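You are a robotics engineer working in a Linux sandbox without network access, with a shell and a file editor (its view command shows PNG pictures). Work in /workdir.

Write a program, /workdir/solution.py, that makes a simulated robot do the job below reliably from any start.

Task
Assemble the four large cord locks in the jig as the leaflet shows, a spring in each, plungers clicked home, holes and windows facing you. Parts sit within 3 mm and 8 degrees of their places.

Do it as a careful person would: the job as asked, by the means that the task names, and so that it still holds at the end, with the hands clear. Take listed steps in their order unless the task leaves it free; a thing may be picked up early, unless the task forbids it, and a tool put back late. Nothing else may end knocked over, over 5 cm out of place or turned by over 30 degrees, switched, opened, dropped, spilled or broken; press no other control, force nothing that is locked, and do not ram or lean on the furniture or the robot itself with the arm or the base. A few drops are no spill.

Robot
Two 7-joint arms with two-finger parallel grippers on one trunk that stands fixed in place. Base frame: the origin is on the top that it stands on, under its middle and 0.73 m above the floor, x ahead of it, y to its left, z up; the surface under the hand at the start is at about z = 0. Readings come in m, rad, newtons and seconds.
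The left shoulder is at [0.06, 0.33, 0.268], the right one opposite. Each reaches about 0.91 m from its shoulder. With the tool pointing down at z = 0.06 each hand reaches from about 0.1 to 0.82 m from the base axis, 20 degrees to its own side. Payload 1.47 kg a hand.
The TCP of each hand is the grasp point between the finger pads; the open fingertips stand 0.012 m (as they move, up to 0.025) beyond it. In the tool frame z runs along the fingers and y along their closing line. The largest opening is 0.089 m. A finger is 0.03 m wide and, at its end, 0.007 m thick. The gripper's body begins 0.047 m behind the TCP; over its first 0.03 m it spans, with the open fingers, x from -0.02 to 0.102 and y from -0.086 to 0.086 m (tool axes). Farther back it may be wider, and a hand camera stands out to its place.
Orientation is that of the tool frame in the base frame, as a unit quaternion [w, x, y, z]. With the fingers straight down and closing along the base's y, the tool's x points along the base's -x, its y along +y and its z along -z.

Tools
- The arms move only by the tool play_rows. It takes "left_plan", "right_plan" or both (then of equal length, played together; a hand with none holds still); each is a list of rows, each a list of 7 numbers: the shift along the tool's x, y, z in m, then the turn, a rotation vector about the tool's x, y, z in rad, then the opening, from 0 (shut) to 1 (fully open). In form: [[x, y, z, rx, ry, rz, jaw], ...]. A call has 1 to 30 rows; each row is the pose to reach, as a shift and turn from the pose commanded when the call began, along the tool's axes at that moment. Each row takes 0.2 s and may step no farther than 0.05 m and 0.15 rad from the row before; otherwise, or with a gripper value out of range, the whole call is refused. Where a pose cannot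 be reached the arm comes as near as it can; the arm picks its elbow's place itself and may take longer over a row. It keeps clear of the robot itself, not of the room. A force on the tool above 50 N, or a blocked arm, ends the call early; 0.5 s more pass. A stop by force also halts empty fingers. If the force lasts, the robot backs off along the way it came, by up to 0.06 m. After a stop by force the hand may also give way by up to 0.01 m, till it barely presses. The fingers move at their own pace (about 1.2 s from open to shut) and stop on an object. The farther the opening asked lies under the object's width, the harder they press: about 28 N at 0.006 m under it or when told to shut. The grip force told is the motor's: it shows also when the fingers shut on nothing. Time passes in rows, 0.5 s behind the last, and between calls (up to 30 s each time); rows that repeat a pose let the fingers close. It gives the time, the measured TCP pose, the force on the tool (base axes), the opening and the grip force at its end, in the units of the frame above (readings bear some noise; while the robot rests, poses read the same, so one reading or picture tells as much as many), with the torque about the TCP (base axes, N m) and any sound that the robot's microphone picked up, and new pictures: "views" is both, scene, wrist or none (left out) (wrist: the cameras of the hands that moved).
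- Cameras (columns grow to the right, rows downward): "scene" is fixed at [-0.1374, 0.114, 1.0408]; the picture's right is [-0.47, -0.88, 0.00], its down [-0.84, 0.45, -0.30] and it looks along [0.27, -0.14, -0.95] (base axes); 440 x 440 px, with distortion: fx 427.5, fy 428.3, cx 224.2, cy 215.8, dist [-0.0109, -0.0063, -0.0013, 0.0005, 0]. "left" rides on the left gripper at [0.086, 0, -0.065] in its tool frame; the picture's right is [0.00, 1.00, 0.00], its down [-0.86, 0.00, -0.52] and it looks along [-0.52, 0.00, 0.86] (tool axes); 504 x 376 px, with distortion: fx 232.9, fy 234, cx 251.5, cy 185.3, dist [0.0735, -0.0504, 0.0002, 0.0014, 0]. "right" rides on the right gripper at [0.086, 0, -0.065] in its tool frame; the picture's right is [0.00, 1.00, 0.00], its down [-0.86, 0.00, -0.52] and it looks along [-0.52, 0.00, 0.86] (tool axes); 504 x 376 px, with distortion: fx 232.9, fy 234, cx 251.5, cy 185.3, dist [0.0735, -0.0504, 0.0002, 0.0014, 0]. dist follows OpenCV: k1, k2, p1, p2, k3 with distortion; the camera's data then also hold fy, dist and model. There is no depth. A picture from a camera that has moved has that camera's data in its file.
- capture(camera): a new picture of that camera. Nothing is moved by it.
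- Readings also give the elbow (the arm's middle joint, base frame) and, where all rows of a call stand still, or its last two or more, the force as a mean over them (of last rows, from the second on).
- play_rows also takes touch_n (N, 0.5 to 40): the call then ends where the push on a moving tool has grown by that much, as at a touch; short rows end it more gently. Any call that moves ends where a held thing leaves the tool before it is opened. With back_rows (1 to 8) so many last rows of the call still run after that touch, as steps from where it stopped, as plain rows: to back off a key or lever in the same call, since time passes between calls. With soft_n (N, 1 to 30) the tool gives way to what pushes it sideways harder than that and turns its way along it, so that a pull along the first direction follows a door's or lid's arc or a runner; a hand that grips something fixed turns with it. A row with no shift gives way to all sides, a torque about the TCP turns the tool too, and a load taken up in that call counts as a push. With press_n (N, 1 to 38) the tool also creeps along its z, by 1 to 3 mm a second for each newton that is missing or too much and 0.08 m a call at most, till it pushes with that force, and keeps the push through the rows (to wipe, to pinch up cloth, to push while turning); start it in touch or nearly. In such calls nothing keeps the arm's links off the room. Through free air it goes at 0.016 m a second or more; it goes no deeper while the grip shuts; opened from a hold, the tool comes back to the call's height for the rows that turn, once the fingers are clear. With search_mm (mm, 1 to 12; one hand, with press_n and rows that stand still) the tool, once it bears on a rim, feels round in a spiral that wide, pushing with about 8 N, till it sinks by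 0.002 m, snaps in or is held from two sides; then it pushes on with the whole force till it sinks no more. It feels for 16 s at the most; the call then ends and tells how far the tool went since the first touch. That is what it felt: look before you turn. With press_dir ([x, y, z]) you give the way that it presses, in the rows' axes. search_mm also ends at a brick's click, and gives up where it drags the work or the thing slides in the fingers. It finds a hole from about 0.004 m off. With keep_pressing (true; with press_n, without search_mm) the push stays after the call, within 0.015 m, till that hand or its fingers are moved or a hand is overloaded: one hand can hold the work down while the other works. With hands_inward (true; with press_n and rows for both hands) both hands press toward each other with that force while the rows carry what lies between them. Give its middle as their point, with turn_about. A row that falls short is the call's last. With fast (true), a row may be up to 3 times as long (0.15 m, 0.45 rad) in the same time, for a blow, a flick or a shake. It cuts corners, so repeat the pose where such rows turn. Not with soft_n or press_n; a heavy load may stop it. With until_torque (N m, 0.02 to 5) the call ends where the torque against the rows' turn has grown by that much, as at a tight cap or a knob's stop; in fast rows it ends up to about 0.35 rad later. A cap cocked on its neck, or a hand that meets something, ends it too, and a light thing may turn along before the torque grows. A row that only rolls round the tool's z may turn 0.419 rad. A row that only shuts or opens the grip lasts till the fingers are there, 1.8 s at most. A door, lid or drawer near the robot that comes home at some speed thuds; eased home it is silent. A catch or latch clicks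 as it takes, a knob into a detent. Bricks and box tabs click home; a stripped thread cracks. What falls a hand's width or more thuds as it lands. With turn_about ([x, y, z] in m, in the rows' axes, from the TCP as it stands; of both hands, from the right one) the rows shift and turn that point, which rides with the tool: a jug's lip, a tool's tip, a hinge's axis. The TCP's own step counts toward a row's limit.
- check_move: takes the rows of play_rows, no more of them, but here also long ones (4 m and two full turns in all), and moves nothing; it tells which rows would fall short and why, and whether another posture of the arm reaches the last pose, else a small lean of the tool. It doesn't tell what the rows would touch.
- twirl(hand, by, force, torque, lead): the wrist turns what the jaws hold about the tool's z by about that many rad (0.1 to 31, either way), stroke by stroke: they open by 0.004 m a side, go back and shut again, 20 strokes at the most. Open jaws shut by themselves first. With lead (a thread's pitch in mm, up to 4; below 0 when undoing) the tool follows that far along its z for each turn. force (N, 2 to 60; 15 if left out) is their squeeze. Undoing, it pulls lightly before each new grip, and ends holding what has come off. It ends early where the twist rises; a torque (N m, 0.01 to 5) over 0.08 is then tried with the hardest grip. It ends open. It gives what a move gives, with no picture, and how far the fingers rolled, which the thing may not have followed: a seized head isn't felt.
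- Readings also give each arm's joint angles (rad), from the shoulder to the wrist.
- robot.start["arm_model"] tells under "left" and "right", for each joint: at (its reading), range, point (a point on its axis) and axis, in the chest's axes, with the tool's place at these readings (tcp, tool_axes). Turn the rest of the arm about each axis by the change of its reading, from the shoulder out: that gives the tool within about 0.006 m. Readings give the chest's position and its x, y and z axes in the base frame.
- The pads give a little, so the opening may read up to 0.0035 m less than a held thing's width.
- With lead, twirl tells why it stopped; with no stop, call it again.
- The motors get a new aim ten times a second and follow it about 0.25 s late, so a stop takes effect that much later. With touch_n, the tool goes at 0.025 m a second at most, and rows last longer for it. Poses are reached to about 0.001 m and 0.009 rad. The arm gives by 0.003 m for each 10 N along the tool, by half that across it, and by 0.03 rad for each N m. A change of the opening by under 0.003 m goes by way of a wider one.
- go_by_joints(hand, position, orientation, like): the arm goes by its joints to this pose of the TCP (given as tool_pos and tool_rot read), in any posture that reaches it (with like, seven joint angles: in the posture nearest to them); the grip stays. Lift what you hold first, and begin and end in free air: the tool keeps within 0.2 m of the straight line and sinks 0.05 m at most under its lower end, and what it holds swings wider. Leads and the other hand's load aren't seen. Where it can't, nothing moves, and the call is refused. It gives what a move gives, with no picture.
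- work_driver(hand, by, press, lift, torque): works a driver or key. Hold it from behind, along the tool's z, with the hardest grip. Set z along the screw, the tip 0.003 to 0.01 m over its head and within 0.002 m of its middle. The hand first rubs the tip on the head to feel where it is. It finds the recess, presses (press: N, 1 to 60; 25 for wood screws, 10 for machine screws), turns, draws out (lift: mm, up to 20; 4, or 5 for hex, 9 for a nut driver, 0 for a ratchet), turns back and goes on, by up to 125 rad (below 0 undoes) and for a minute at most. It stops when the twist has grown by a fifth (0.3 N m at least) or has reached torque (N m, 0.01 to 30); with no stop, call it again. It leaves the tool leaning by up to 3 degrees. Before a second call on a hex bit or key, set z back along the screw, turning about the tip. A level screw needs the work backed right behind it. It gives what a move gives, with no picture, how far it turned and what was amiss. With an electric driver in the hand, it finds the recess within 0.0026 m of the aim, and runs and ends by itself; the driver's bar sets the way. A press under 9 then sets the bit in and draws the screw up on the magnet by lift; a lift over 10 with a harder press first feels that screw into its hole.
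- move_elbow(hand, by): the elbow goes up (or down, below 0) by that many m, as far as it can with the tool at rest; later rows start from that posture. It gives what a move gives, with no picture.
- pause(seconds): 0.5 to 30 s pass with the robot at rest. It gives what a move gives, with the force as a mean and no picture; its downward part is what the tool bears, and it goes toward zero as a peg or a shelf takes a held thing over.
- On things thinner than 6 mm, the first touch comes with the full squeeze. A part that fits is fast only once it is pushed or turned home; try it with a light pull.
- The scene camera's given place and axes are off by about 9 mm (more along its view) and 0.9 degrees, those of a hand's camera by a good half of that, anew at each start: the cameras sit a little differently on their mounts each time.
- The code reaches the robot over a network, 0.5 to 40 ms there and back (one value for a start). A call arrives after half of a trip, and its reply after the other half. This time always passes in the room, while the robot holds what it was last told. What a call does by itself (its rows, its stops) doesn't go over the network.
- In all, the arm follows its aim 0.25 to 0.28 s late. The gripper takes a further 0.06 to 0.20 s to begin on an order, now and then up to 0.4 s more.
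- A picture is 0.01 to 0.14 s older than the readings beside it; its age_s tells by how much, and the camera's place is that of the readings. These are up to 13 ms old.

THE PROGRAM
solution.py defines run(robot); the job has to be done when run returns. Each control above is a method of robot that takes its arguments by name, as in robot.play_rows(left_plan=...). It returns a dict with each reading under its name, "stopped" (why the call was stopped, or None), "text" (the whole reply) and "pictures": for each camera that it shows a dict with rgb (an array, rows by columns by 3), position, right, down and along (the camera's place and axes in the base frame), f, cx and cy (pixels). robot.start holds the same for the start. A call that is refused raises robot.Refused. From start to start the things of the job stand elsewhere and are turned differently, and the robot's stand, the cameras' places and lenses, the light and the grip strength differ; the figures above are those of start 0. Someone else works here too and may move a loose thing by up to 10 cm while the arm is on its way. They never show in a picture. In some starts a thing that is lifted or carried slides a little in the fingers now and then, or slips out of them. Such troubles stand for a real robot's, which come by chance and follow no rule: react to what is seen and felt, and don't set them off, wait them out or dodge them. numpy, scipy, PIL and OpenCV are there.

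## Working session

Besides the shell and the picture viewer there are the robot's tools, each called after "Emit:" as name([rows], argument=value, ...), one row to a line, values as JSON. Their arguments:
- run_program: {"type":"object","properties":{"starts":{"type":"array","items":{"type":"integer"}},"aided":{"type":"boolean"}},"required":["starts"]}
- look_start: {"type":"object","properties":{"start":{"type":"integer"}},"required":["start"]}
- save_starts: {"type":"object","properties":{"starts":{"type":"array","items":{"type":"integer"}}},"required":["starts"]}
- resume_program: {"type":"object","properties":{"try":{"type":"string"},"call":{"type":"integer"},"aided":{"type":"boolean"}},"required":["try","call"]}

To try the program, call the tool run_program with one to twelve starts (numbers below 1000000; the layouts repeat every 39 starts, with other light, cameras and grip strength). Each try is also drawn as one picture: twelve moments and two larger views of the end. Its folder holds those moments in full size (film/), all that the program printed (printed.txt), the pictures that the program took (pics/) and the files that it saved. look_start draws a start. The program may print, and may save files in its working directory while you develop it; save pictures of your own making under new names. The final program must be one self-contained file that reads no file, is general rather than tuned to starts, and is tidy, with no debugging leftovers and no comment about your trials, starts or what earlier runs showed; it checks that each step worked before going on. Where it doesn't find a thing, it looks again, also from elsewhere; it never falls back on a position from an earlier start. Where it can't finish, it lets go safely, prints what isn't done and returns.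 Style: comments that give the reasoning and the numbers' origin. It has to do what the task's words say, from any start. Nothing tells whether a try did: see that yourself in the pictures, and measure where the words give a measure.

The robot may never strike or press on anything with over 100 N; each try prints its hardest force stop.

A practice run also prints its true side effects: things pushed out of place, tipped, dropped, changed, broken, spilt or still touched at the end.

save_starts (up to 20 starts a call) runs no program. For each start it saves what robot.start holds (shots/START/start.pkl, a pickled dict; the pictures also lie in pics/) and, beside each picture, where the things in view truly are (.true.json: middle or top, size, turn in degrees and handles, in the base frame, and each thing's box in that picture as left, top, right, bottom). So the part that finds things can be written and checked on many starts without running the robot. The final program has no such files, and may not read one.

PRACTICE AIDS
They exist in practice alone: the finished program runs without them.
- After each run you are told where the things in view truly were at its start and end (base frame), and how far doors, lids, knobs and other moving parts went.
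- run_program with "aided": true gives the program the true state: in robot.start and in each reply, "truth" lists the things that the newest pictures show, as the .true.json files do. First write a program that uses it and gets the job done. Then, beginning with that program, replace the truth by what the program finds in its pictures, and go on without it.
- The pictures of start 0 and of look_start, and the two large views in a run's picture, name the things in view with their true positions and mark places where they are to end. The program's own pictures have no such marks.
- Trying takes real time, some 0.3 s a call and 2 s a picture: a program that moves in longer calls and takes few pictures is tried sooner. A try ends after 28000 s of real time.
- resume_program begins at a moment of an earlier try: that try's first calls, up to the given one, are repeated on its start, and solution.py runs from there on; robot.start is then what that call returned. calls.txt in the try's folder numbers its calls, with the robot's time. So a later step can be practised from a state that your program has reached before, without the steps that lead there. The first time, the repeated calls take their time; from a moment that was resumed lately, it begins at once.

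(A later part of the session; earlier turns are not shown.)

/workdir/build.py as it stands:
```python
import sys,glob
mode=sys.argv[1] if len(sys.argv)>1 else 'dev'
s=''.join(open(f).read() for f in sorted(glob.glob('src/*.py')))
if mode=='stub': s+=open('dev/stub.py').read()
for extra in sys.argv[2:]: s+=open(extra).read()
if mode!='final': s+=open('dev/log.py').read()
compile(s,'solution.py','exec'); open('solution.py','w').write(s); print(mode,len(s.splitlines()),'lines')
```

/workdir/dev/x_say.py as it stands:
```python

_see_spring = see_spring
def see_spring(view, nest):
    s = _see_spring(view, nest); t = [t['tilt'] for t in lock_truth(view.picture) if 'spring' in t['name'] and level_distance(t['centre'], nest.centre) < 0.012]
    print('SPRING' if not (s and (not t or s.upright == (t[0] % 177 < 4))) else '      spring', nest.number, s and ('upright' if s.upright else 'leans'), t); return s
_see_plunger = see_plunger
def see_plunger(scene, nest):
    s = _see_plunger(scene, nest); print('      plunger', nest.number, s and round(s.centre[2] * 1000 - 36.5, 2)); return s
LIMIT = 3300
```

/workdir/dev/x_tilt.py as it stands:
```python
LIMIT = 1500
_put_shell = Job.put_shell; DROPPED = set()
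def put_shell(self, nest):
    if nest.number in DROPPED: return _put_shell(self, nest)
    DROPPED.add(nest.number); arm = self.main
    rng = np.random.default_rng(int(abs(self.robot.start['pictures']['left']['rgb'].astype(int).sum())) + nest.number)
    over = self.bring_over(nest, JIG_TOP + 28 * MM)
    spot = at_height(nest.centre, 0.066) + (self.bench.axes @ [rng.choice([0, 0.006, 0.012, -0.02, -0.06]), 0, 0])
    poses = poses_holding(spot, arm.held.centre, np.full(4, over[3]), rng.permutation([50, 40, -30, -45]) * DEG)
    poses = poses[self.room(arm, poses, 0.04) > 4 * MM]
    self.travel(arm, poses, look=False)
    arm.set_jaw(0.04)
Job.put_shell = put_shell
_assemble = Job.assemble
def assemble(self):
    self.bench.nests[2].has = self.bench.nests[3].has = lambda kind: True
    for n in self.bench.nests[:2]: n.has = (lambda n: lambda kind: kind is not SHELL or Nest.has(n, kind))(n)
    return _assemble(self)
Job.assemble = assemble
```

```bash
cd /workdir && wc -c src/*.py && cat src/j_job.py
```

```text
  2890 src/a_geometry.py
  3762 src/b_shapes.py
  5868 src/c_camera.py
  2544 src/d_outline.py
  5493 src/d_part.py
  3508 src/d_vision.py
  3097 src/d_zcal.py
  9019 src/e_bench.py
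 15940 src/e_see.py
  7190 src/e_study.py
  3020 src/e_tell.py
 11432 src/f_arm.py
  6582 src/g_move.py
 13431 src/h_find.py
 12485 src/i_handle.py
 11995 src/j_job.py
118256 total


# ---------------------------------------------------------------- the job

class Job(Handler):
    """Each part is put in and then checked in a picture; what a check finds amiss is put right, or taken out again."""

    MOST_TURNS = 16            # of putting in and checking, for one part of one lock; it takes two if all goes well
    MOST_ASKEW = 5 * DEG       # the task allows 8 degrees, and a picture tells a shell's turn to within 2
    ROCKING = 28 * DEG         # a spring leans by up to 42 degrees, and tips back from under 27

    def bring_over(self, nest, foot_height):
        """Hold the part over the nest, its hole along the jig's front-to-back line. Returns that pose."""
        arm, held = self.main, self.main.held
        middle = nest.parts.get(SPRING, nest).centre  # a shell has 2 mm of play; its spring shows where it sits
        askew = 0 if held.hole is None else wrap(bearing(tool_axes(np.r_[0, 0, 0, 0, arm.grip_pitch]) @ held.hole), np.pi)
        poses = poses_holding(at_height(middle, foot_height + held.kind.height / 2), held.centre,
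                              self.bench.yaw - askew + np.array([np.pi, 0]), arm.grip_pitch)
        poses = poses[self.room(arm, poses, arm.opening) > 1 * MM]
        chosen = self.travel(arm, poses)
        if chosen is None:
            raise Setback(f"nest {nest.number} is out of reach")
        return poses[chosen]

    def put_shell(self, nest):
        """The fingers cannot enter the nest: they let go just above the jig."""
        arm = self.main
        over = self.bring_over(nest, JIG_TOP + 6 * MM)
        if arm.feel_for(shifted(over, (JIG_TOP + 1 * MM - hand_corners(over, arm.opening)[:, 2].min()) * UP)) > 6 * MM:
            nest.expect(SHELL)
            raise Setback(f"nest {nest.number} is not empty")
        self.let_go(arm)

    def put_spring(self, nest):
        """Its fall drives it into the pocket at the bottom of the bore."""
        self.bring_over(nest, SHELL_TOP + 6 * MM)
        self.let_go(self.main)

    def put_plunger(self, nest):
        arm, gap = self.main, 4 * MM
        over = self.bring_over(nest, SHELL_TOP + gap)
        if has_turned(self.scene(arm, NEST_FLOOR), arm.held.moved(arm.place, arm.axes)):  # once clicked, it turns no more
            raise Setback("the plunger has turned in the fingers")
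        if arm.feel_for(shifted(over, -(gap + 5 * MM) * UP)) > 2.5 * MM:
            nest.expect(SPRING)
            raise Setback(f"the plunger does not enter shell {nest.number}")
        over = shifted(over, at_height(nest.centre - nest.parts[SPRING].centre, 0))
        arm.straight(shifted(over, -(gap + 5 * MM) * UP))  # the plunger draws the shell to the middle of its nest
        # It clicks at about 5 N. The aim is 4 mm too deep, as the arm gives and the plunger may slide in the pads.
        for force in (9, 14):
            arm.straight(shifted(over, (FOOT_IN_JIG[PLUNGER] - SHELL_TOP - gap - 4 * MM) * UP), touch_n=force)
            if "snap" in str(arm.reply.get("heard")):
                break
        self.let_go(arm)

    def miss(self, kind, nest):
        del nest.parts[kind]
        self.lost_near(nest.centre, dropped=True)
        raise Setback(f"there is no {kind.name} in nest {nest.number}")

    def askew(self, part):
        return wrap(bearing(part.hole) - self.bench.yaw, np.pi)

    def square_up(self, part, nest, study=None):
        """Turn a part where it sits, till its hole runs from front to back."""
        print(f"The {part} in nest {nest.number} is turned by {self.askew(part) / DEG:.0f} degrees; turning it back.")
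        arm = self.main
        if not self.grip(arm, part, self.jig_grasps(part, nest), study):
            raise Setback(f"the {part} in nest {nest.number} cannot be gripped")
        part = arm.held.moved(arm.place, arm.axes)
        arm.straight(poses_holding(part.centre, arm.held.centre, arm.pose[3] - self.askew(part), arm.pose[4]))
        self.let_go(arm)

    def study_shell(self, nest):
        """Close looks at the shell that should be in a nest. It must not stay on the map as a loose part."""
        nest.expect(SHELL)
        shell = replace(nest.parts[SHELL], hole=heading(self.bench.yaw))
        try:
            study = self.study(shell)
        finally:
            self.bench.forget(shell)
        if study is None or len(study.misses) > 1:  # one look may be deceived by a shell beside the nest
            self.miss(SHELL, nest)
        return study

    def check_shell(self, nest):
        study = self.study_shell(nest)
        shell = study.part
        if shell.colour != nest.colour or not shell.upright:
            print(f"The shell in nest {nest.number} does not sit right; taking it out again.")
            self.move_into_open(study)
        elif abs(self.askew(shell)) > self.MOST_ASKEW:
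            self.square_up(shell, nest, study)
        else:
            nest.unchecked.discard(SHELL)

    def inspect(self, nest, poses, opening, see, in_place):
        """What `see` finds in the nest, or None. Anything amiss is believed only after looks from three sides."""
        findings, poses = [], poses[self.room(self.main, poses, opening) > 5 * MM]
        while len(findings) < 3 and (chosen := self.travel(self.main, poses, opening)) is not None:
            findings.append(see())
            if findings[-1] and in_place(findings[-1]):
                break
            poses = poses[np.abs(wrap(poses[:, 3] - poses[chosen, 3])) > 35 * DEG]
        if not findings:
            raise Setback(f"nest {nest.number} cannot be looked at")
        return next(filter(None, reversed(findings)), None)

    def check_spring(self, nest):
        arm, opening = self.main, 0.015
        yaws, pitches = grid(np.arange(12) * 30 * DEG, np.array([-12, 0]) * DEG).T
        poses = poses_holding(at_height(nest.centre, 0.12), MOUNT_PLACE, yaws, pitches)
        poses[:, 2] += np.maximum(LOOK_HEIGHT - hand_corners(poses, opening)[..., 2].min(1), 0)
        spring = self.inspect(nest, poses[np.argsort(arm.effort(poses) + pitches / (4 * DEG))], opening,
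                              lambda: see_spring(arm.view(), nest), lambda spring: spring.upright)
        if spring is None:
            self.miss(SPRING, nest)
        if spring.upright:
            nest.parts[SPRING] = spring
            nest.unchecked.discard(SPRING)
        else:
            print(f"The spring in shell {nest.number} leans; rocking the shell.")
            self.rock(nest, bearing(spring.axis))

    def rock(self, nest, way):
        """Take the shell up, tilt it to and fro this way so that its spring tips into the pocket, and put it back."""
        arm = self.main
        study = self.study_shell(nest)
        if not (study.part.upright and self.pick(arm, study, self.jig_grasps(study.part, nest, way))):
            raise Setback(f"shell {nest.number} cannot be gripped")
        spots = np.vstack([nest.centre, self.free_spots()])
        spots = at_height(spots[np.argsort(level_distance(spots, nest.centre))], arm.clear_height + 0.02)
        pitches = arm.grip_pitch + self.ROCKING * np.array([0, 1, -1, 1, -1, 0])
        swings = poses_holding(spots[:, None], arm.held.centre, np.full((len(spots), 1), arm.pose[3]), pitches)
        swings = swings[(self.room(arm, swings.reshape(-1, 5), arm.opening).reshape(len(spots), -1) > 10 * MM).all(1)]
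        chosen = self.travel(arm, swings[:, 0], look=False)
        if chosen is not None:
            for pose in swings[chosen, 1:]:
                arm.straight(pose)
        self.put_shell(nest)
        nest.expect(SHELL)

    def check_plunger(self, nest):
        arm, home, opening = self.main, nest.parts[PLUNGER], 0.06
        stances, yaws = grid(np.arange(3), self.bench.yaw + np.array([205, 155, 25, -25, 180, 0]) * DEG).T
        poses = self.close_poses(home, self.STANCES[stances.astype(int)], yaws)

        def is_home(plunger):  # it then shows 1 mm high; one that only rests on its spring stands 3 mm higher still
            return plunger.centre[2] < home.centre[2] + 2.4 * MM

        plunger = self.inspect(nest, poses[would_see(poses, opening, home.centre)], opening,
                               lambda: see_plunger(self.scene(arm, NEST_FLOOR), nest), is_home)
        if plunger is None:
            self.miss(PLUNGER, nest)
        if is_home(plunger):
            nest.unchecked.discard(PLUNGER)
            return
        print(f"The plunger in shell {nest.number} is not home; taking it out again.")
        self.survey()
        plunger.floor = SHELL_TOP
        if not self.grip(arm, plunger, self.relay_grasps(arm, plunger)):
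            raise Setback(f"the plunger in shell {nest.number} cannot be gripped")
        self.bench.take_out(plunger)
        nest.expect(SPRING)
        self.set_down(arm, arm.grip_pitch)

    def take_turn(self, kind, nest):
        put, check = {SHELL: (self.put_shell, self.check_shell), SPRING: (self.put_spring, self.check_spring),
                      PLUNGER: (self.put_plunger, self.check_plunger)}[kind]
        has_stray = any(part.belief > 0 and part.overlaps(nest.part_in_place(SHELL)) for part in self.bench.parts)
        if kind in nest.parts or kind is SHELL and has_stray:
            check(nest)
        else:
            self.fetch(kind, nest)
            put(nest)
            nest.expect(kind)

    def recover(self):
        """After a setback: get the hands clear and empty, and look for what they have lost."""
        for arm in self.arms:
            lost, arm.held = (None, arm.held) if arm.grips else (arm.held, None)
            arm.lift()
            if arm.held:
                self.set_down(arm, arm.grip_pitch)
            if lost:
                self.lost_near(arm.place, dropped=True)
                for nest in self.bench.nests:  # it may have fallen in
                    if level_distance(nest.centre, arm.place) < 0.04 and (lost.kind is SHELL or SHELL in nest.parts):
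                        nest.expect(lost.kind)
                self.survey()

    def attempt(self, step, *arguments):
        """Run a step; returns the setback that it met, if any."""
        try:
            step(*arguments)
        except (Setback, self.robot.Refused) as setback:
            print(f"Setback: {setback}.")
            return setback
        return None

    def assemble(self):
        """All shells, then all springs, then all plungers. A lock that is stuck does not hold up the others."""
        tasks = [(kind, nest) for kind in FOOT_IN_JIG for nest in self.bench.nests]
        turns, setback = dict.fromkeys(tasks, 0), None
        while True:
            undone = [(kind, nest) for kind, nest in tasks if not nest.has(kind)]
            stuck = {nest for kind, nest in undone if turns[kind, nest] >= self.MOST_TURNS}
            task = next(((kind, nest) for kind, nest in undone if nest not in stuck), None)
            if task is None:
                return [f"the {kind.name} of lock {nest.number}" for kind, nest in undone]
            setback = self.attempt(self.recover) if setback else self.attempt(self.take_turn, *task)
            turns[task] += self.MOST_TURNS if isinstance(setback, DeadEnd) else 1

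    def withdraw(self, arm):
        """End with the hand empty and well clear of the work."""
        arm.lift()
        if arm.held and self.attempt(self.set_down, arm, arm.grip_pitch) and arm.held:
            arm.feel_for(arm.pose * [1, 1, 0, 1, 1])  # there is no better place than right here
            self.let_go(arm)
        self.park(arm)

    def do(self):
        for _ in range(3):
            if not self.attempt(self.locate_jig):
                break
        else:
            print("Not done: any of the locks, as the jig was not found.")
            return
        undone = self.assemble()
        for arm in self.arms:
            self.attempt(self.withdraw, arm)
        print(f"Not done: {', '.join(undone)}." if undone else "All four locks are assembled.")


def run(robot):
    Job(robot).do()
```

```bash
cd /workdir && cat src/i_handle.py
```

```text
# ---------------------------------------------------------------- picking up and setting down

GRASP_ROOM = 8 * MM           # opening beyond a part's width: several times the error of aim
FLATTEST_PITCH = -72 * DEG    # any flatter, and the plug on the hand would meet the bench before a held part does
PAD_HALF_WIDTH = 15 * MM
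PAD_OFFSETS = np.array([0, 3, -3, 6, -6, 9, -9, 11, -11, 12.5, -12.5, 13.5, -13.5]) * MM
END_HOLD = 6 * MM             # so much of a lying part is between the pads when it is stood up
# A plunger's cap is not quite round: with the hand at these angles to its window it measures 0.4 mm less
# than with the hand along it. Held by a corner between two such facets, it may roll onto one of them.
CAP_FACETS = np.array([12, -12, 36, -36]) * DEG


@dataclass
class Grasps:
    poses: np.ndarray  # the best first
    cost: float        # of the best
    width: float       # the most that the part can measure between the fingers


class Handler(Finder):
    def __init__(self, robot):
        super().__init__(robot)
        self.failed_grasps = np.zeros((0, 5))

    def grasp_options(self, part, yaws, pitches, offsets):
        """Poses for all combinations, with the gripped spot that far along the pads; and what each costs."""
        kind = part.kind
        yaw, pitch, offset = grid(yaws, np.array(pitches) * DEG, offsets).T
        tip = fingertip(2 * kind.radius)
        local = np.c_[offset, 0 * offset, np.full(len(yaw), tip - kind.grip_depth)]
        poses = raised(poses_holding(part.grip_spot, local, yaw, pitch), 2 * kind.radius, part.ground + 0.3 * MM)
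        # Leaning may lift the pads off the spot. Only a shell is big enough to be held just above it.
        on_pads = dot(part.grip_spot - poses[:, :3], tool_axes(poses)[..., 2]) < tip + (1 if kind is SHELL else -1) * MM
        return poses[on_pads], (np.abs(offset) / (2 * MM) + np.abs(pitch) / (8 * DEG))[on_pads]

    def ranked(self, arm, part, poses, cost, width, least_room):
        room = np.minimum(self.room(arm, poses, width + GRASP_ROOM, part), self.room(arm, poses, 2 * part.kind.radius, part))
        failures = ((level_distance(poses[:, None], self.failed_grasps) < 0.02)
                    & (np.abs(wrap(poses[:, 3:4] - self.failed_grasps[:, 3], np.pi)) < 25 * DEG)).sum(1)
        cost = (cost + arm.effort(poses) / 10 + 3 * np.maximum(4 - room / MM, 0) + 10 * failures
                + 2 * ~self.in_sight(raised(poses, width, part.ground + LOOK_HEIGHT), width, part))[room >= least_room]
        return Grasps(poses[room >= least_room][np.argsort(cost)], cost.min(initial=np.inf), width)

    def yaws_round(self, part):
        """All round from the hole's direction, and square to the jig for parts that stand close to it."""
        first = bearing(part.axis if part.hole is None else part.hole)
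        return np.r_[first + np.arange(36) * 10 * DEG, self.bench.yaw + np.arange(4) * 90 * DEG]

    def jig_grasps(self, part, nest, facing=None):
        """Grasps of an upright part with which the main hand can also put it into that nest.

        The hand is turned along the part's hole, or along `facing`, as nearly as there is room for.
        """
        yaws = bearing(part.hole) + np.r_[CAP_FACETS, CAP_FACETS + np.pi] if part.kind is PLUNGER else self.yaws_round(part)
        poses, cost = self.grasp_options(part, yaws, [0, 6, 11, 15], PAD_OFFSETS)
        pitch = poses[:, 4]
        askew = 0 * cost if part.hole is None else wrap(poses[:, 3] - bearing(part.hole), np.pi)
        local = ((part.centre - poses[:, :3])[:, None] @ tool_axes(poses))[:, 0]
        over = at_height(nest.centre, SHELL_TOP + part.kind.height / 2 - (8 * MM if part.kind is SHELL else 0))
        good = np.any([self.room(self.main, poses_holding(over, local, self.bench.yaw + askew + way, pitch), 0.036) > 2 * MM
                       for way in (0, np.pi)], axis=0)
        good &= np.abs(askew) < 61 * DEG  # pads on a shell's holes would twist it
        if part.kind is SHELL:  # it drops into the nest by as much as the pads reach below its middle
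            drop = part.centre[2] - hand_corners(poses, 2 * SHELL.radius)[..., 2].min(1)
            good &= (np.abs(local[:, 0]) < 6.5 * MM) & (drop < 8.2 * MM)
            cost += drop / MM
        if part.floor != NEST_FLOOR:  # a loose part is rather moved first than put in with more lean than the nest calls for
            good &= pitch < pitch[good].min(initial=np.inf) + 7 * DEG
        cost += np.abs(askew if facing is None else wrap(poses[:, 3] - facing, np.pi)) / (10 * DEG) + pitch / (4 * DEG)
        return self.ranked(self.main, part, poses[good], cost[good], 2 * part.kind.radius, 2.5 * MM)

    def righting_grasps(self, part):
        """Grasps with the part's top towards the camera, so that laying the hand flat stands the part up."""
        kind, yaws = part.kind, self.yaws_round(part)
        if part.tilt < 150 * DEG:
            yaws = bearing(part.axis) + np.array([np.pi, 0] if kind is SPRING else [np.pi])
        if kind is SHELL or not part.lying:
            poses, cost = self.grasp_options(part, yaws, [25, 15, 0], [0.0])
            cost = -cost
        else:  # only its top end is between the pads, at the corner that will be lowest
            poses, cost = self.grasp_options(part, yaws, [0], [-PAD_HALF_WIDTH + END_HOLD - kind.height / 2])
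        return self.ranked(self.main, part, poses, cost, 2 * kind.radius, 1.5 * MM)

    def relay_grasps(self, arm, part):
        """Any grasp that will do for moving the part into the open as it is."""
        lying = part.lying and part.kind is not SHELL
        poses, cost = self.grasp_options(part, self.yaws_round(part), [0, 7, 15, 25, 33, -20, -35], PAD_OFFSETS)
        along = part.axis if lying else part.hole
        askew = 0 * cost if along is None else np.abs(wrap(poses[:, 3] - bearing(along), np.pi))
        width = np.hypot(2 * part.kind.radius, lying * part.kind.height)
        return self.ranked(arm, part, poses, cost + askew / (10 * DEG), width, 0.7 * MM)

    def hover(self, arm, part, grasps):
        """Go to just above the first of the grasps that is in reach; returns it, or None."""
        if not len(grasps.poses):
            return None
        opening = grasps.width + GRASP_ROOM
        hovers = raised(grasps.poses, opening, part.ground + LOOK_HEIGHT)
        tight = self.bench.clearance(hovers, opening) < 5 * MM
        hovers[tight] = raised(hovers[tight], opening, CLEAR_HEIGHT)
        chosen = self.travel(arm, hovers, opening, below=grasps.poses)
        return None if chosen is None else grasps.poses[chosen]

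    @staticmethod
    def edge_in(arm, part, grasp):
        """Next to a wall the fingers come down with the part at the pads' very edge. Feel sideways for a better hold."""
        beside = (part.grip_spot - grasp[:3]) @ tool_axes(grasp)[:, 0]
        if PAD_HALF_WIDTH - 3 * MM < abs(beside) < PAD_HALF_WIDTH:
            lacking = abs(beside) - (PAD_HALF_WIDTH - 4 * MM)
            arm.straight(shifted(grasp, -np.sign(beside) * lacking * heading(grasp[3])), touch_n=GENTLE_TOUCH)

    def grip(self, arm, part, grasps, study=None):
        """Shut the fingers on the part, after another look from just above if it has a study. False if it is out of reach."""
        grasp = self.hover(arm, part, grasps)
        if grasp is None:
            return False
        if study:
            scene = self.scene(arm, part.floor)
            # This look counts most, since the arm's errors are the same here as at the grip.
            if scene.shows(part) and not (study.add(scene, 4.0) and study.part.agrees_with(part)):
                self.failed_grasps = np.vstack([self.failed_grasps, grasp])  # the background may be to blame
                raise Setback(f"the {part} is not as it was")
            grasp, part = shifted(grasp, study.part.centre - part.centre), study.part
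        met = arm.feel_for(grasp) > 2.5 * MM
        if not met:
            self.edge_in(arm, part, grasp)
            arm.set_jaw(part.kind.squeeze_to)
        if met or not arm.grips or not 2 * part.kind.radius - 3.5 * MM < arm.opening < grasps.width + 1.5 * MM:
            self.failed_grasps = np.vstack([self.failed_grasps, grasp])
            arm.set_jaw(grasps.width + GRASP_ROOM)
            raise Setback(f"the fingers {'met something beside' if met else 'got no proper hold of'} the {part}")
        arm.grip_pitch = grasp[4]
        arm.held = replace(part.moved(-arm.place @ arm.axes, arm.axes.T), floor=0.0)
        arm.held.centre[1] = 0  # the fingers centre it between them
        return True

    def pick(self, arm, study, grasps):
        if not self.grip(arm, study.part, grasps, study):
            return False
        self.bench.take_out(study.part)
        arm.lift()
        return True

    def let_go(self, arm):
        """Open a little and draw back. Returns the part, placed where the hand had it."""
        part, arm.held = arm.held.moved(arm.place, arm.axes), None
        arm.set_jaw(arm.opening + GRASP_ROOM)
        arm.lift()
        return part

    def free_spots(self):
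        """Places on the bench where the main hand can take a part from any side."""
        bench = self.bench
        spots = bench.from_jig(grid(np.arange(-0.22, 0.11, 0.02), np.arange(-0.32, 0.33, 0.02), [0.0]))
        reach = level_distance(spots, self.main.base)
        free = bench.is_open_bench(spots, 0.035) & (reach > 0.25) & (reach < 0.6) & (level_distance(spots, np.zeros(3)) > 0.17)
        free &= level_distance(spots, self.arms[1].base) > 0.25
        for place in [part.centre for part in bench.parts if part.belief > 0] + list(self.cells[(self.unseen >= 1) & (self.floors == 0)]):
            free &= level_distance(spots, place) > 0.04
        return spots[free]

    def set_down(self, arm, pitch):
        """Put the held part on a free spot other than the one that it came from, with the hand at this pitch."""
        held, spots = arm.held, self.free_spots()
        spots = spots[level_distance(spots, arm.place) > 0.03]
        height = Part.resting(held.kind, tool_axes(np.r_[0, 0, 0, 0, pitch]) @ held.axis).centre
        spot, yaw = grid(np.arange(len(spots)), arm.pose[3] + np.arange(36) * 10 * DEG).T
        poses = raised(poses_holding(spots[spot.astype(int)] + height, held.centre, yaw, pitch), arm.opening, 0.5 * MM)
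        # A hand that lies flat must not lie where the map ends.
        poses = poses[self.stands_well(arm, poses) & (self.bench.beyond_area(poses[:, :3] - 0.13 * tool_axes(poses)[..., 2]) < -0.03)]
        off_easy_reach = np.abs(level_distance(poses, self.main.base) - 0.38)
        poses = poses[np.argsort(arm.effort(poses) + level_distance(poses, arm.place) / 0.02 + off_easy_reach / 0.015)][:1000]
        poses = poses[self.room(arm, poses, arm.opening + GRASP_ROOM) > 6 * MM]
        chosen = self.travel(arm, raised(poses, arm.opening, arm.clear_height), below=poses, look=False)
        if chosen is None:
            raise Setback("there is no free spot in reach")
        arm.feel_for(poses[chosen])
        self.bench.add(self.let_go(arm))

    def survey(self):
        """Look at all that has not been seen, or may have changed: a spot is free only if it has been seen to be."""
        while self.look_somewhere_new(self.main):
            pass

    def move_into_open(self, study):
        """Put a part on a free spot, standing it up on the way if there is room for that grasp."""
        part = study.part
        self.survey()
        if not part.upright and self.pick(self.main, study, self.righting_grasps(part)):
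            return self.set_down(self.main, max(self.main.grip_pitch - part.tilt, FLATTEST_PITCH))
        grasps = {arm: self.relay_grasps(arm, part) for arm in self.arms}
        for arm in sorted(self.arms, key=lambda arm: grasps[arm].cost + 3 * (arm is not self.main)):
            if self.pick(arm, study, grasps[arm]):
                return self.set_down(arm, arm.grip_pitch)
        raise Setback(f"the {part} cannot be gripped where it is")

    def fetch(self, kind, nest):
        """End with such a part upright in the main hand."""
        for _ in range(5):
            study = self.find(kind, nest.part_in_place(kind).colour)
            if study.part.upright and study.suffices and self.pick(self.main, study, self.jig_grasps(study.part, nest)):
                return
            self.move_into_open(study)
        raise Setback(f"the {study.part} will not stand up")
```

```bash
cd /workdir && cat src/h_find.py
```

```text
# ---------------------------------------------------------------- searching the bench

class Finder(Mover):
    """Keeps the map of the bench up to date, and looks for what it lacks."""

    ROUND_HEIGHTS = (0.14, 0.11, 0.09)  # each round of searching looks from lower down, and from other places

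    def __init__(self, robot):
        super().__init__(robot)
        self.cells = self.floors = self.unseen = None
        self.outlooks, self.search_round, self.ruled_out = {}, 0, []

    def scene(self, arm, floor=0.0):
        return Scene(arm.view(), self.bench, floor)

    def spot_jig(self):
        """The jig's rough centre and yaw. If the first pictures do not show it, the hands make way and look about."""
        pictures = self.robot.start["pictures"]
        for azimuth in np.array([70, 20, -25, 70]) * DEG:
            for picture in (pictures[camera] for camera in ("scene", *ARM_BASES) if camera in pictures):
                if found := find_jig(View(picture)):
                    return found
            pictures = {}
            for arm in self.arms:
                way = np.sign(arm.base[1]) * azimuth
                goal = np.r_[arm.base + 0.4 * heading(way) + HIGH * UP, way + np.pi, 0]
                arm.follow(np.array([*arm.leg(arm.pose, goal, swing=True), goal]), look=True, touch_n=8)  # walls may be near
                pictures.update(arm.reply["pictures"])
            pictures.update(self.robot.capture(camera="scene")["pictures"])
        raise DeadEnd("the jig is not to be seen")

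    def locate_jig(self):
        """Measure the jig, and the main hand's camera with it, in pictures from all round."""
        self.bench = bench = self.bench or Bench(*self.spot_jig())
        self.arms.sort(key=lambda arm: level_distance(arm.base, bench.centre))
        arm, views = self.main, []
        for yaw, opening in ((90, MAX_OPENING), (0, 0.045), (180, 0.02), (270, MAX_OPENING)):
            yaws = bench.yaw + (yaw + np.array([0, 20, -20, 40, -40])) * DEG
            goals = poses_holding(bench.centre, np.array([0.02, 0, 0.11]), yaws, 0.0)
            if self.travel(arm, goals[self.room(arm, goals, opening) > 10 * MM], opening) is not None:
                views.append(arm.view())
        if len(views) < 2:
            raise Setback("the jig cannot be looked at from close by")
        arm.mount, centre, yaw = fit_jig(views, calibrate(views), bench.centre, bench.yaw)
        bench.place_jig(centre, yaw)
        fits = [view.support(*view.trace(bench.from_jig(jig_outline())), 1.4).mean() for view in views]
        if np.mean(fits) < 0.4:  # about 0.63 if all is right, and 0.3 if it is out by one nest
            raise Setback("the close pictures do not show the jig as expected")
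        self.lay_out_search(0)
        for view in views:
            self.update_map(Scene(view, bench))

    def lay_out_search(self, search_round):
        """Cells of bench to look at, and for each arm the poses that would show them."""
        bench, half = self.bench, JIG_SIZE[:2] / 2 + 2 * MM
        cells = bench.from_jig(np.concatenate([
            grid(np.arange(-0.34, 0.26, 0.02), np.arange(-0.46, 0.47, 0.02), [0.005]),
            grid([-half[0], half[0]], np.linspace(-half[1], half[1], 12), [0.002])]))  # the foot of the jig's walls
        cells = cells[bench.is_open_bench(cells)]
        tops = bench.from_jig(np.concatenate([grid([-0.02, 0.02], np.linspace(-0.1, 0.1, 9), [JIG_TOP]),
                                              grid([BLOCK_BEHIND_JIG], np.linspace(-0.06, 0.06, 5), [BLOCK_TOP])]))
        nests = [at_height(nest.centre, JIG_TOP) for nest in bench.nests]
        self.cells = np.concatenate([cells, np.concatenate([tops, nests]) + 0.005 * UP])
        self.floors = np.r_[np.zeros(len(cells)), tops[:, 2], np.full(len(nests), NEST_FLOOR)]
        # Only a stray is beyond the area, on top of something or in a nest.
        self.unseen = np.where((bench.beyond_area(self.cells) < 0) & (self.floors == 0), 1.0, 0.5 * (search_round > 0))
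        self.search_round, self.ruled_out = search_round, []
        phase = 0.37 * search_round
        # Radius, camera's direction and pitch. To see the foot of its own base, an arm has to lean its hand.
        stances = np.concatenate([grid(np.arange(0.17, 0.7, 0.075), (np.arange(8) + phase) * 45 * DEG, [0.0]),
                                  grid([0.17, 0.21, 0.245], np.array([135, 180, 225]) * DEG, [30 * DEG])])
        options = np.concatenate([grid([radius], np.arange(-2.2 + phase * 0.07 / radius, 2.2, 0.07 / radius), [facing], [pitch])
                                  for radius, facing, pitch in stances])
        radius, azimuth, facing, pitch = options.T
        for arm in self.arms:
            places = arm.base + radius[:, None] * heading(azimuth) + self.ROUND_HEIGHTS[search_round % 3] * UP
            poses = np.c_[places, azimuth + facing, pitch][bench.beyond_area(places) < 0.05]
            poses = poses[self.room(arm, poses, MAX_OPENING) > 15 * MM]
            self.outlooks[arm] = poses, np.array([self.cells_shown(pose) for pose in poses]).reshape(-1, len(self.cells))

    def cells_shown(self, pose):
        """The cells that the camera shows well: beside and before the open fingers, near, and not too flatly."""
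        camera = camera_places(pose[None])[0]
        sight = self.cells - camera
        back, left, depth = (sight @ tool_axes(pose)).T
        shown = (back < 0.05 * depth) & (back > -0.75 * depth) & (np.abs(left) < 0.8 * depth)
        shown &= (np.linalg.norm(sight, axis=1) < Scene.RANGE - 0.01) & (unit(sight)[:, 2] < -0.55)
        shown[shown] = ~self.bench.hides(camera, self.cells[shown])
        return shown

    def look_somewhere_new(self, arm):
        poses, shown = self.outlooks[arm]
        gain = shown @ self.unseen
        order = np.argsort(-gain / (1 + arm.effort(poses) / 60))
        order = order[gain[order] > 1.9]
        chosen = self.travel(arm, poses[order], MAX_OPENING)
        if chosen is None:
            self.outlooks[arm] = np.delete(poses, order[:10], 0), np.delete(shown, order[:10], 0)
            return len(order) > 10
        shown = shown[order[chosen]]
        for floor in {0.0, *self.floors[shown & (self.unseen > 0)]}:
            self.update_map(self.scene(arm, floor))
        self.unseen[shown] = 0
        return True

    def update_map(self, scene):
        """A part that is seen again gains belief; one that should be in sight and is not loses it."""
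        not_loose = self.ruled_out + [part for nest in self.bench.nests for part in nest.parts.values()]
        sighted = [part for part in scene.parts() if not any(part.overlaps(other) for other in not_loose)]
        for known in self.bench.parts:
            if known.floor == scene.floor and scene.shows(known) and not any(scene.covers(known, part.centre) for part in sighted):
                known.belief = min(known.belief, 6) - 4
        self.bench.parts = [known for known in self.bench.parts if known.belief > -5]
        for part in sighted:
            same = [known for known in self.bench.parts if known.overlaps(part)]
            best = max([part, *same], key=lambda one: one.belief)
            best.belief += 1.5 * any(known.kind is part.kind for known in same)
            self.bench.add(best)

    def lost_near(self, point, dropped=False):
        """The bench round this point is now the first place to look; things get moved by up to 0.1 m."""
        distance = level_distance(self.cells, point)
        urgency = np.where(distance < 0.13, 10.0, np.where(distance < 0.25, 1.0, 0.0))
        self.unseen = np.maximum(self.unseen, urgency * ((self.floors == 0) | dropped & (distance < 0.1)))

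    def find(self, kind, colour):
        """The study of such a part. The likelier and cheaper ways of finding one are tried first."""
        tried, last_round = [], self.search_round + 2
        while True:
            untried = [part for part in self.bench.parts if not any(part.overlaps(other) for other in tried)]
            likely = [part for part in untried if (part.kind, part.colour) == (kind, colour) and part.belief > 0]
            doubtful = sorted((part for part in untried if part.belief < CERTAIN), key=lambda part: -part.belief)
            alike = [part for part in doubtful if part.kind is kind]
            if likely:
                part = min(likely, key=lambda part: level_distance(part.centre, self.bench.centre) + (part.belief < 2))
            elif self.look_somewhere_new(self.main):
                continue
            elif alike:
                part = alike[0]
            elif self.look_somewhere_new(self.arms[1]):
                continue
            elif doubtful:
                part = doubtful[0]
            elif self.search_round < last_round:
                self.lay_out_search(self.search_round + 1)
                tried = []
                for part in self.bench.parts:
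                    part.belief = min(part.belief, 6)
                continue
            else:
                raise DeadEnd(f"no {colour} {kind.name} is to be seen")
            tried.append(part)
            with contextlib.suppress(OutOfSight):
                study = self.study(part, (kind, colour))
                if study and (study.part.kind, study.part.colour) == (kind, colour):
                    return study

    def study(self, part, sought=None):
        """Look at a part from as many sides as it takes, or till it is not the one sought. None if there is none."""
        study = Study(part)
        while len(study.looks) < 6 and len(study.misses) < 3 and len(study.wanted()):
            arm = self.go_close(study)
            if arm is None and not study.looks:
                raise OutOfSight(f"the {part} cannot be looked at")
            if arm is None:
                break
            scene = self.scene(arm, part.floor)
            if not study.looks and part.floor == 0:
                self.update_map(scene)
            before, found = study.part, study.add(scene)
            if not found and study.looks and before.belief >= CERTAIN:
                continue  # it was plain to see a moment ago, so something may hide it from this side
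            self.bench.forget(before)
            if part.belief > 3 and not (found and study.part.overlaps(part)):
                self.lost_near(part.centre, dropped=part.floor > 0)
            if not found:
                return None if study.looks else self.ruled_out.append(part)
            self.bench.add(study.part)
            if sought and study.sure_of_colour and (study.part.kind, study.part.colour) != sought:
                break
        return study if study.part.belief >= CERTAIN else None

    # Elevation (degrees), distance (mm) and pitch (degrees) of a close look. The low ones show a
    # hole best; the others fit in tight places.
    STANCES = np.array([[30, 85, 38], [36, 115, 25], [62, 115, 0], [50, 135, 0], [32, 140, 25], [45, 160, 30],
                        [38, 175, 0], [40, 200, 25]])

    def close_poses(self, part, stances, yaws):
        (elevation, distance, pitch) = (stances * [DEG, MM, DEG]).T
        cameras = part.centre + distance[:, None] * (np.sin(elevation)[:, None] * UP - np.cos(elevation)[:, None] * heading(yaws))
        return raised(poses_holding(cameras, MOUNT_PLACE, yaws, pitch), 2 * part.kind.radius + 0.03, part.floor + LOOK_HEIGHT)

    def go_close(self, study):
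        """Bring a camera close to the part, as nearly as can be along a wanted direction; tell whose, or None."""
        part, wanted = study.part, study.wanted()
        opening = 2 * part.kind.radius + 0.03
        options = grid(np.arange(len(self.STANCES)), wanted[0] + np.arange(36) * 10 * DEG)
        stances, yaws = self.STANCES[options[:, 0].astype(int)], options[:, 1]
        poses = self.close_poses(part, stances, yaws)
        aside = np.abs(wrap(yaws[:, None] - wanted)).min(1)
        fresh = (np.abs(wrap(yaws[:, None] - np.r_[study.directions, study.misses])) > 25 * DEG).all(1)
        across = np.linspace(-1, 1, 7)[:, None] * (part.kind.radius + 2 * MM) * heading(yaws + np.pi / 2)[:, None]
        hidden = self.bench.hides(camera_places(poses)[:, None], at_height(part.centre, part.ground + 1 * MM) + across).sum(1)
        cost = 0.4 * stances[:, 1] + aside / DEG + 30 * self.crowded(poses, part) + 30 * hidden
        for arm in self.arms:
            good = fresh & (self.room(arm, poses, opening) > 6 * MM) & self.in_sight(poses, opening, part)
            if self.travel(arm, poses[good][np.argsort((cost + arm.effort(poses))[good])], opening) is not None:
                return arm
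            if study.looks:
                break
        return None

    def in_sight(self, poses, opening, part):
        foot = at_height(part.centre, part.ground + 3 * MM)
        return would_see(poses, opening, part.centre) & ~self.bench.hides(camera_places(poses), foot)

    def crowded(self, poses, part):
        """From which of these poses would another part be in line with this one?"""
        sights, crowded = unit(part.centre - camera_places(poses)), np.zeros(len(poses), bool)
        for other in self.bench.parts:
            if other.belief > 0 and not other.overlaps(part):
                apart = np.linalg.norm(np.cross(other.centre - part.centre, sights), axis=1)
                crowded |= apart < (other.kind.height + part.kind.height) / 2 + 5 * MM
        return crowded
```

```bash
cd /workdir && cat src/e_see.py && python build.py dev dev/x_say.py dev/x_tilt.py
```

```text
# ---------------------------------------------------------------- seeing parts

def neighbours(image, scale, step):
    """The image as it is one `step` (m, to the right and down) away; `scale` gives the pixels to a metre."""
    rows, columns = np.indices(scale.shape, np.float32)
    return cv2.remap(image, columns + float(step[0]) * scale, rows + float(step[1]) * scale, cv2.INTER_NEAREST,
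                     borderMode=cv2.BORDER_REPLICATE)


def oddness(view, scale):
    """How much each pixel differs from those 3 to 9 mm away, in the direction where it differs least.

    Plain ground, soft shadows and straight edges all go on unchanged in some direction; small things do not.
    """
    sharp, soft = (cv2.GaussianBlur(view.logs, (0, 0), blur) for blur in (0.6, 0.9))
    leeway = cv2.morphologyEx(soft, cv2.MORPH_GRADIENT, np.ones((3, 3))) / 4  # for pixels right on an edge
    ground, thirds = np.dstack([soft, leeway.mean(-1)]), np.full(3, 1 / 3, np.float32)
    least = np.inf
    for way in heading(np.arange(16) * np.pi / 8):
        others = [neighbours(ground, scale, far * way) for far in (3 * MM, 6 * MM, 9 * MM)]
        differences = (np.abs(sharp - other[..., :3]) @ thirds - other[..., 3] for other in others)
        least = np.minimum(least, sum(np.maximum(difference, 0) for difference in differences) / 3)
    return np.sqrt(cv2.GaussianBlur(least, (0, 0), 0.8))


def tone(body, ground):
    """About 0.35 for beige and -0.35 for black, from the log colours of a part and of the ground round it.

    Beige is warmer and lighter, but a glossy black part takes on some of the warmth of wood under it.
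    """
    red, green, blue = np.median(body[body[:, 1] >= np.median(body[:, 1])], axis=0)
    warmth, light = np.percentile([ground[:, 0] - ground[:, 2], ground[:, 1]], 25, axis=1)
    return red - blue + 0.41 * green - 0.22 * warmth - 0.18 * light - 1.13


class Scene:
    """A hand camera's view, prepared for finding the loose parts that rest at the height `floor`."""

    RANGE = 0.3  # farther off, a spring is under 6 pixels wide

    def __init__(self, view, bench, floor=0.0):
        self.view, self.bench, self.floor = view, bench, floor
        drop = -view.rays(np.dstack(np.indices((view.height, view.width))[::-1]))[..., 2]
        self.scale = (view.focal[0] * np.maximum(drop, 0.05) / (view.place[2] - floor - 7 * MM)).astype(np.float32)
        self.odd = oddness(view, self.scale)
        sharp, soft = (cv2.GaussianBlur(view.logs.mean(-1), (0, 0), blur) for blur in (0.5, 1.5))
        self.grain = cv2.GaussianBlur(np.abs(sharp - soft), (0, 0), 0.8) + 0.002
        corners = np.maximum(cv2.cornerMinEigenVal(sharp, 3), 0) ** 0.25
        self.busy = corners / (cv2.dilate(cv2.GaussianBlur(corners, (0, 0), 1.5), np.ones((21, 21))) + 0.05)
        # `clear` is 0 where the fingers or the top of the jig would hide a loose part.
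        clear, slices = np.ones_like(self.odd), np.linspace(-0.5, 0.5, 9)  # slices, as the lens bends long edges
        solids = [view.from_tool(grid(*box.T)) for box in hand_boxes(view.opening)[:FINGER_BOXES]]
        if floor == 0:
            solids += [bench.from_jig(grid([-0.5, 0.5], pair, [1]) * JIG_SIZE) for pair in zip(slices, slices[1:])]
        for corners in solids:
            if ((corners - view.place) @ view.axes[:, 2] > 0.01).all():
                cv2.fillConvexPoly(clear, cv2.convexHull(view.project(corners).round().astype(np.int32)), 0)
        self.clear = cv2.erode(clear, np.ones((3, 3)), borderValue=0)

    def pixel_size(self, point):
        return np.linalg.norm(point - self.view.place, axis=-1).mean() / self.view.focal[0]

    def ring(self, part, grown):
        return self.view.project(part.silhouette(self.view.place, grown).mean(-2))

    def mean(self, values, pixels, least=1e-3):
        """The mean over the pixels that are not hidden, of which there should be the share `least`."""
        shown = self.view.read(pixels, self.clear)
        return (values * shown).mean(-1) / np.maximum(shown.mean(-1), least)

    def trace(self, outline):
        """As the view's, but what a nest hides below its rim is put outside the picture."""
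        pixels, normals = self.view.trace(outline)
        return np.where((outline[..., 0, 2:] < JIG_TOP) & (self.floor == NEST_FLOOR), -1, pixels), normals

    def support(self, outline, blur=1.4):
        pixels, normals = self.trace(outline)
        return self.mean(self.view.support(pixels, normals, blur), pixels, 0.55 if self.floor == NEST_FLOOR else 0.7)

    def mouth_fit(self, part):
        """How much better than by chance the picture draws a shell's mouth; 0 if that is turned away."""
        facing = part.kind is SHELL and np.mean(unit(self.view.place - part.centre) @ part.axis) > 0.2
        return self.support(part.mouth()) - 0.25 if facing else 0.0

    def fit(self, part):
        """How well the part explains the picture, at each of its centres: 0 is not at all, 1 is very well."""
        edges = self.support(part.silhouette(self.view.place))
        if part.kind is not SPRING:
            return edges + self.mouth_fit(part)

        def level(grown, least):
            pixels = self.ring(part, grown)
            return self.mean(self.view.read(pixels, self.busy), pixels, least)

        # A spring has no clean edge: it is mainly a busy patch on plain ground.
        inside = 0.7 * level(-0.7 * MM, 0.7) + 0.3 * level(-2.3 * MM, 0.7)
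        return edges + 2 * (inside - level(0.7 * MM + 2 * self.pixel_size(part.centre), 1e-3))

    def wall_fit(self, point):
        """How well the picture draws the top and the foot of the far wall of the nest at this point."""
        centre = min((nest.centre for nest in self.bench.nests), key=lambda centre: level_distance(centre, point))
        away = bearing(centre - self.view.place)
        edge = strokes(centre + NEST_RADIUS * heading(away + np.linspace(-60, 60, 11) * DEG))
        return sum(max(self.view.support(*self.view.trace(edge + height * UP + shift * heading(away)), 1.4).mean()
                       for shift in (-MM, 0, MM)) for height in (NEST_FLOOR, JIG_TOP - 1 * MM))

    def has_room_for(self, part):
        return self.bench.has_floor(part.centre, self.floor, part.kind.radius - 3 * MM)

    def sweep(self, part, through, reach, step):
        """The three places near the line of sight through a point where the part fits best: (fit, part) of each."""
        camera = self.view.place
        sight = unit(through - camera)
        side, span = unit(np.cross(sight, UP) + 1e-9), np.arange(-reach, reach + step / 2, step)
        rays = through - camera + grid(span, span) @ [side, np.cross(sight, side)]
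        centres = camera + rays * (part.centre[2] - camera[2]) / np.minimum(rays[:, 2:], -1e-6)
        scores = self.fit(replace(part, centre=centres)) - ~self.has_room_for(replace(part, centre=centres))
        return [(scores[i], replace(part, centre=centres[i])) for i in np.argsort(-scores)[:3]]

    def slide(self, options, through, reach):
        """The best of these parts by a coarse sweep, then fine ones: (fit, part)."""
        coarse = 2.4 * self.pixel_size(through)  # an edge is about twice that wide
        rough = sorted((found for option in options for found in self.sweep(option, through, reach, coarse)),
                       key=lambda found: -found[0])
        return max((self.sweep(part, part.centre, 0.7 * coarse, 0.23 * coarse)[0] for _, part in rough[:3]),
                   key=lambda found: found[0])

    def rate(self, part, fit):
        """Give the part its colour and its belief. The weights are logistic fits to labelled pictures."""
        view = self.view
        inner = np.concatenate([self.ring(part, -share * part.kind.radius) for share in (0.2, 0.4, 0.6)])
        outer = self.ring(part, 5 * MM)
        inner, outer = (pixels[view.read(pixels, self.clear) > 0.5] for pixels in (inner, outer))
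        if min(len(inner) / 3, len(outer)) < 10 or not self.has_room_for(part):
            return replace(part, belief=-np.inf)
        body, ground = view.read(inner, view.logs), view.read(outer, view.logs)
        red, green, blue = np.median(body, axis=0)
        odd = np.percentile(view.read(inner, self.odd), 25)
        off_hue = abs(red - green - 0.55 * (green - blue))  # grey, beige and wood all lie on this line
        prior = -6 * (self.bench.beyond_area(part.centre) > 0) - 2 * (self.floor == BLOCK_TOP)  # its holes look like springs
        if self.floor == NEST_FLOOR:  # from above, an empty nest has a shell's outline; but it is grey, and its wall shows
            lighter = np.median(body, axis=0) - np.median(ground, axis=0)
            prior = lighter @ [32, -8.4, -32] - 13 * self.wall_fit(part.centre) + 2
        if part.kind is not SPRING:
            edges = 25 * self.support(part.silhouette(view.place), 0.7) + 3 * max(self.mouth_fit(part), 0)
            return replace(part, tone=tone(body, ground), belief=prior + edges + 47 * odd - 12 * off_hue - 17)
        # Steel wire is finely striped, a little bluer than any ground, and makes it about 30 % darker.
        stripes = np.log(np.percentile(view.read(inner, self.grain), 30) / np.percentile(view.read(outer, self.grain), 70))
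        redder = np.clip(red - green - np.percentile(ground[:, 0] - ground[:, 1], 20), -0.08, 0.08)
        shade = 55 * redder + 13 * abs(green - np.median(ground[:, 1]) + 0.3) + 5 * off_hue
        return replace(part, belief=prior + 5.4 * fit + 1.7 * stripes - shade + 27 * odd - 9.7)

    def best(self, kind, point, reach):
        """The likeliest part of this kind near `point`, standing or lying."""
        if kind is SHELL:  # by its outline alone, with the mouth turned away, since that may be anywhere
            fit, part = self.slide([Part.resting(kind, -UP, self.floor)], point, reach)
            part, point, axes = replace(part, axis=UP), part.centre, [unit(part.centre - self.view.place)]
        else:
            fit, part = self.slide([Part.resting(kind, UP, self.floor)], point, reach)
            axes = heading(np.arange(0, 180, 22.5) * DEG)
        other_fit, other = self.slide([Part.resting(kind, axis, self.floor) for axis in axes], point, min(reach, 7 * MM))
        if other_fit > fit + 0.1:  # one that lies along the line of sight looks much like one that stands
            fit, part = other_fit, other
        return self.rate(part, fit)

    def identify(self, point):
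        """The likeliest part of any kind at `point`. The larger goes first, since bits of it look like the smaller."""
        if self.floor == NEST_FLOOR:
            return self.best(SHELL, point, 5 * MM)
        tried = []
        for kind, enough in ((SHELL, 0.5), (PLUNGER, 4), (SPRING, 4)):  # no smaller part scores so much as this kind
            tried.append(self.best(kind, point, 0.8 * kind.radius + 4 * MM))
            if tried[-1].belief > enough and self.covers(tried[-1], point, 0):
                return tried[-1]
        return max(tried, key=lambda part: part.belief - 6 * (not self.covers(part, point, 0)) - 2 * (part.kind is SPRING))

    def refined(self, part):
        """The part with its outline fitted to a fraction of a pixel."""
        if part.kind is SPRING:
            return part
        with_bore = self.mouth_fit(part) > 0.1

        def moved(x):
            return replace(part, centre=part.centre + [*x[:2], 0], axis=turn(x[2] * UP) @ part.axis)

        def outline(x):
            return np.concatenate([moved(x).silhouette(self.view.place)] + ([moved(x).mouth()] if with_bore else []))

        shown = self.view.read(self.trace(outline(np.zeros(3)))[0], self.clear) > 0.5
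        return moved(fit_outlines(lambda x: [(self.view, *self.view.trace(outline(x)[shown]))],
                                  np.zeros(3), [2 * MM, 2 * MM, 15 * DEG], (2, 1.5, 1.5)))

    def hole_fits(self, part, holes):
        """How well the picture draws the hole or window at the near end of each of these directions."""
        holes = holes * np.sign(holes @ (self.view.place - part.centre) + 1e-9)[:, None]
        edges, outward = part.hole_edges(holes)
        # A window's far edge counts little, as it runs together with the plunger's outline.
        fading, blurs = (0.3, (0.7, 1.4)) if part.kind is SHELL else (0.7, (0.7, 1.0))
        facing = np.clip(outward @ unit(self.view.place - part.centre) / fading, 0, 1)
        pixels, normals = self.view.trace(edges)
        return self.mean(facing * sum(self.view.support(pixels, normals, blur) for blur in blurs) / 2, pixels, 0.7)

    def end_evidence(self, plunger):
        """Above 0 if the plunger is the way round that it is said to be, as the end in sight tells.

        The cap is smooth, the foot has a socket. The limits lie between the shading's slopes (a mm)
        that pictures of either end show; a black cap that faces up mirrors the lamps.
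        """
        sight = unit(self.view.place - plunger.centre)
        facing = plunger.axis @ sight
        if abs(facing) < 0.4:
            return 0.0
        side = unit(np.cross(plunger.axis, sight) + 1e-9)
        disc = grid(*[np.arange(-5, 5.1, 0.5) * MM] * 2)
        disc = disc[np.linalg.norm(disc, axis=1) < 5.3 * MM] @ [side, np.cross(plunger.axis, side)]
        disc += plunger.centre + 9 * MM * np.sign(facing) * plunger.axis
        one, other = (self.view.read(self.view.project(disc + way * side), self.view.logs).mean(-1) for way in (-MM / 4, MM / 4))
        limit = 0.13 if plunger.colour == "black" and not plunger.lying else 0.065
        return facing * np.log(limit / (2 * np.median(np.abs(one - other)) + 1e-3))

    def within_range(self, points):
        sight = points - self.view.place
        return ((np.linalg.norm(sight, axis=-1) < self.RANGE) & (unit(sight)[..., 2] < -0.3)
                & ~self.bench.hides(self.view.place, points))

    def shows(self, part, share=0.85):
        """Would this part be in sight, with so much of its outline?"""
        return self.within_range(part.centre) and self.view.read(self.ring(part, 0), self.clear).mean() > share

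    def covers(self, part, point, margin=4 * MM):
        """Does this point fall on the part in the picture?"""
        sight = unit(point - self.view.place)
        return (np.linalg.norm(np.cross(part.balls()[:, :3] - point, sight), axis=1) < part.kind.radius + margin).any()

    def candidates(self):
        """Points over the floor, at a part's height, where something stands out; the plainest first."""
        view, near = self.view, np.clip(np.log2(self.scale / 900) / 1.5, 0, 1)
        odd = sum(share * cv2.GaussianBlur(self.odd * self.clear, (0, 0), blur) for share, blur in ((1 - near, 2), (near, 6)))
        ridge = np.max([neighbours(odd, self.scale, 12 * MM * way) + neighbours(odd, self.scale, -12 * MM * way)
                        for way in heading(np.arange(12) * np.pi / 12)], axis=0) / 2
        rays = view.rays(peaks((odd - ridge) * self.clear, 11, 0.05)[:, ::-1])
        points = view.place + rays * (self.floor + 7 * MM - view.place[2]) / np.minimum(rays[:, 2:], -1e-6)
        return points[self.within_range(points) & self.bench.has_floor(points, self.floor)]

    def parts(self):
        """All that may be a part."""
        found = []
        for point in self.candidates()[:30]:
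            if not any(part.belief > 0 and self.covers(part, point) for part in found):
                found.append(self.identify(point))
        found.sort(key=lambda part: -part.kind.radius * 1e4 * (part.belief > 0.5) - part.belief)
        kept = []
        for part in found:
            if part.belief > -4 and not any(self.covers(other, part.centre) for other in kept):
                kept.append(part)
        # One that is half hidden is worth a closer look, but no more than that.
        return [part if self.shows(part) else replace(part, belief=min(part.belief, 0)) for part in kept if self.shows(part, 0.55)]
dev 2275 lines
```

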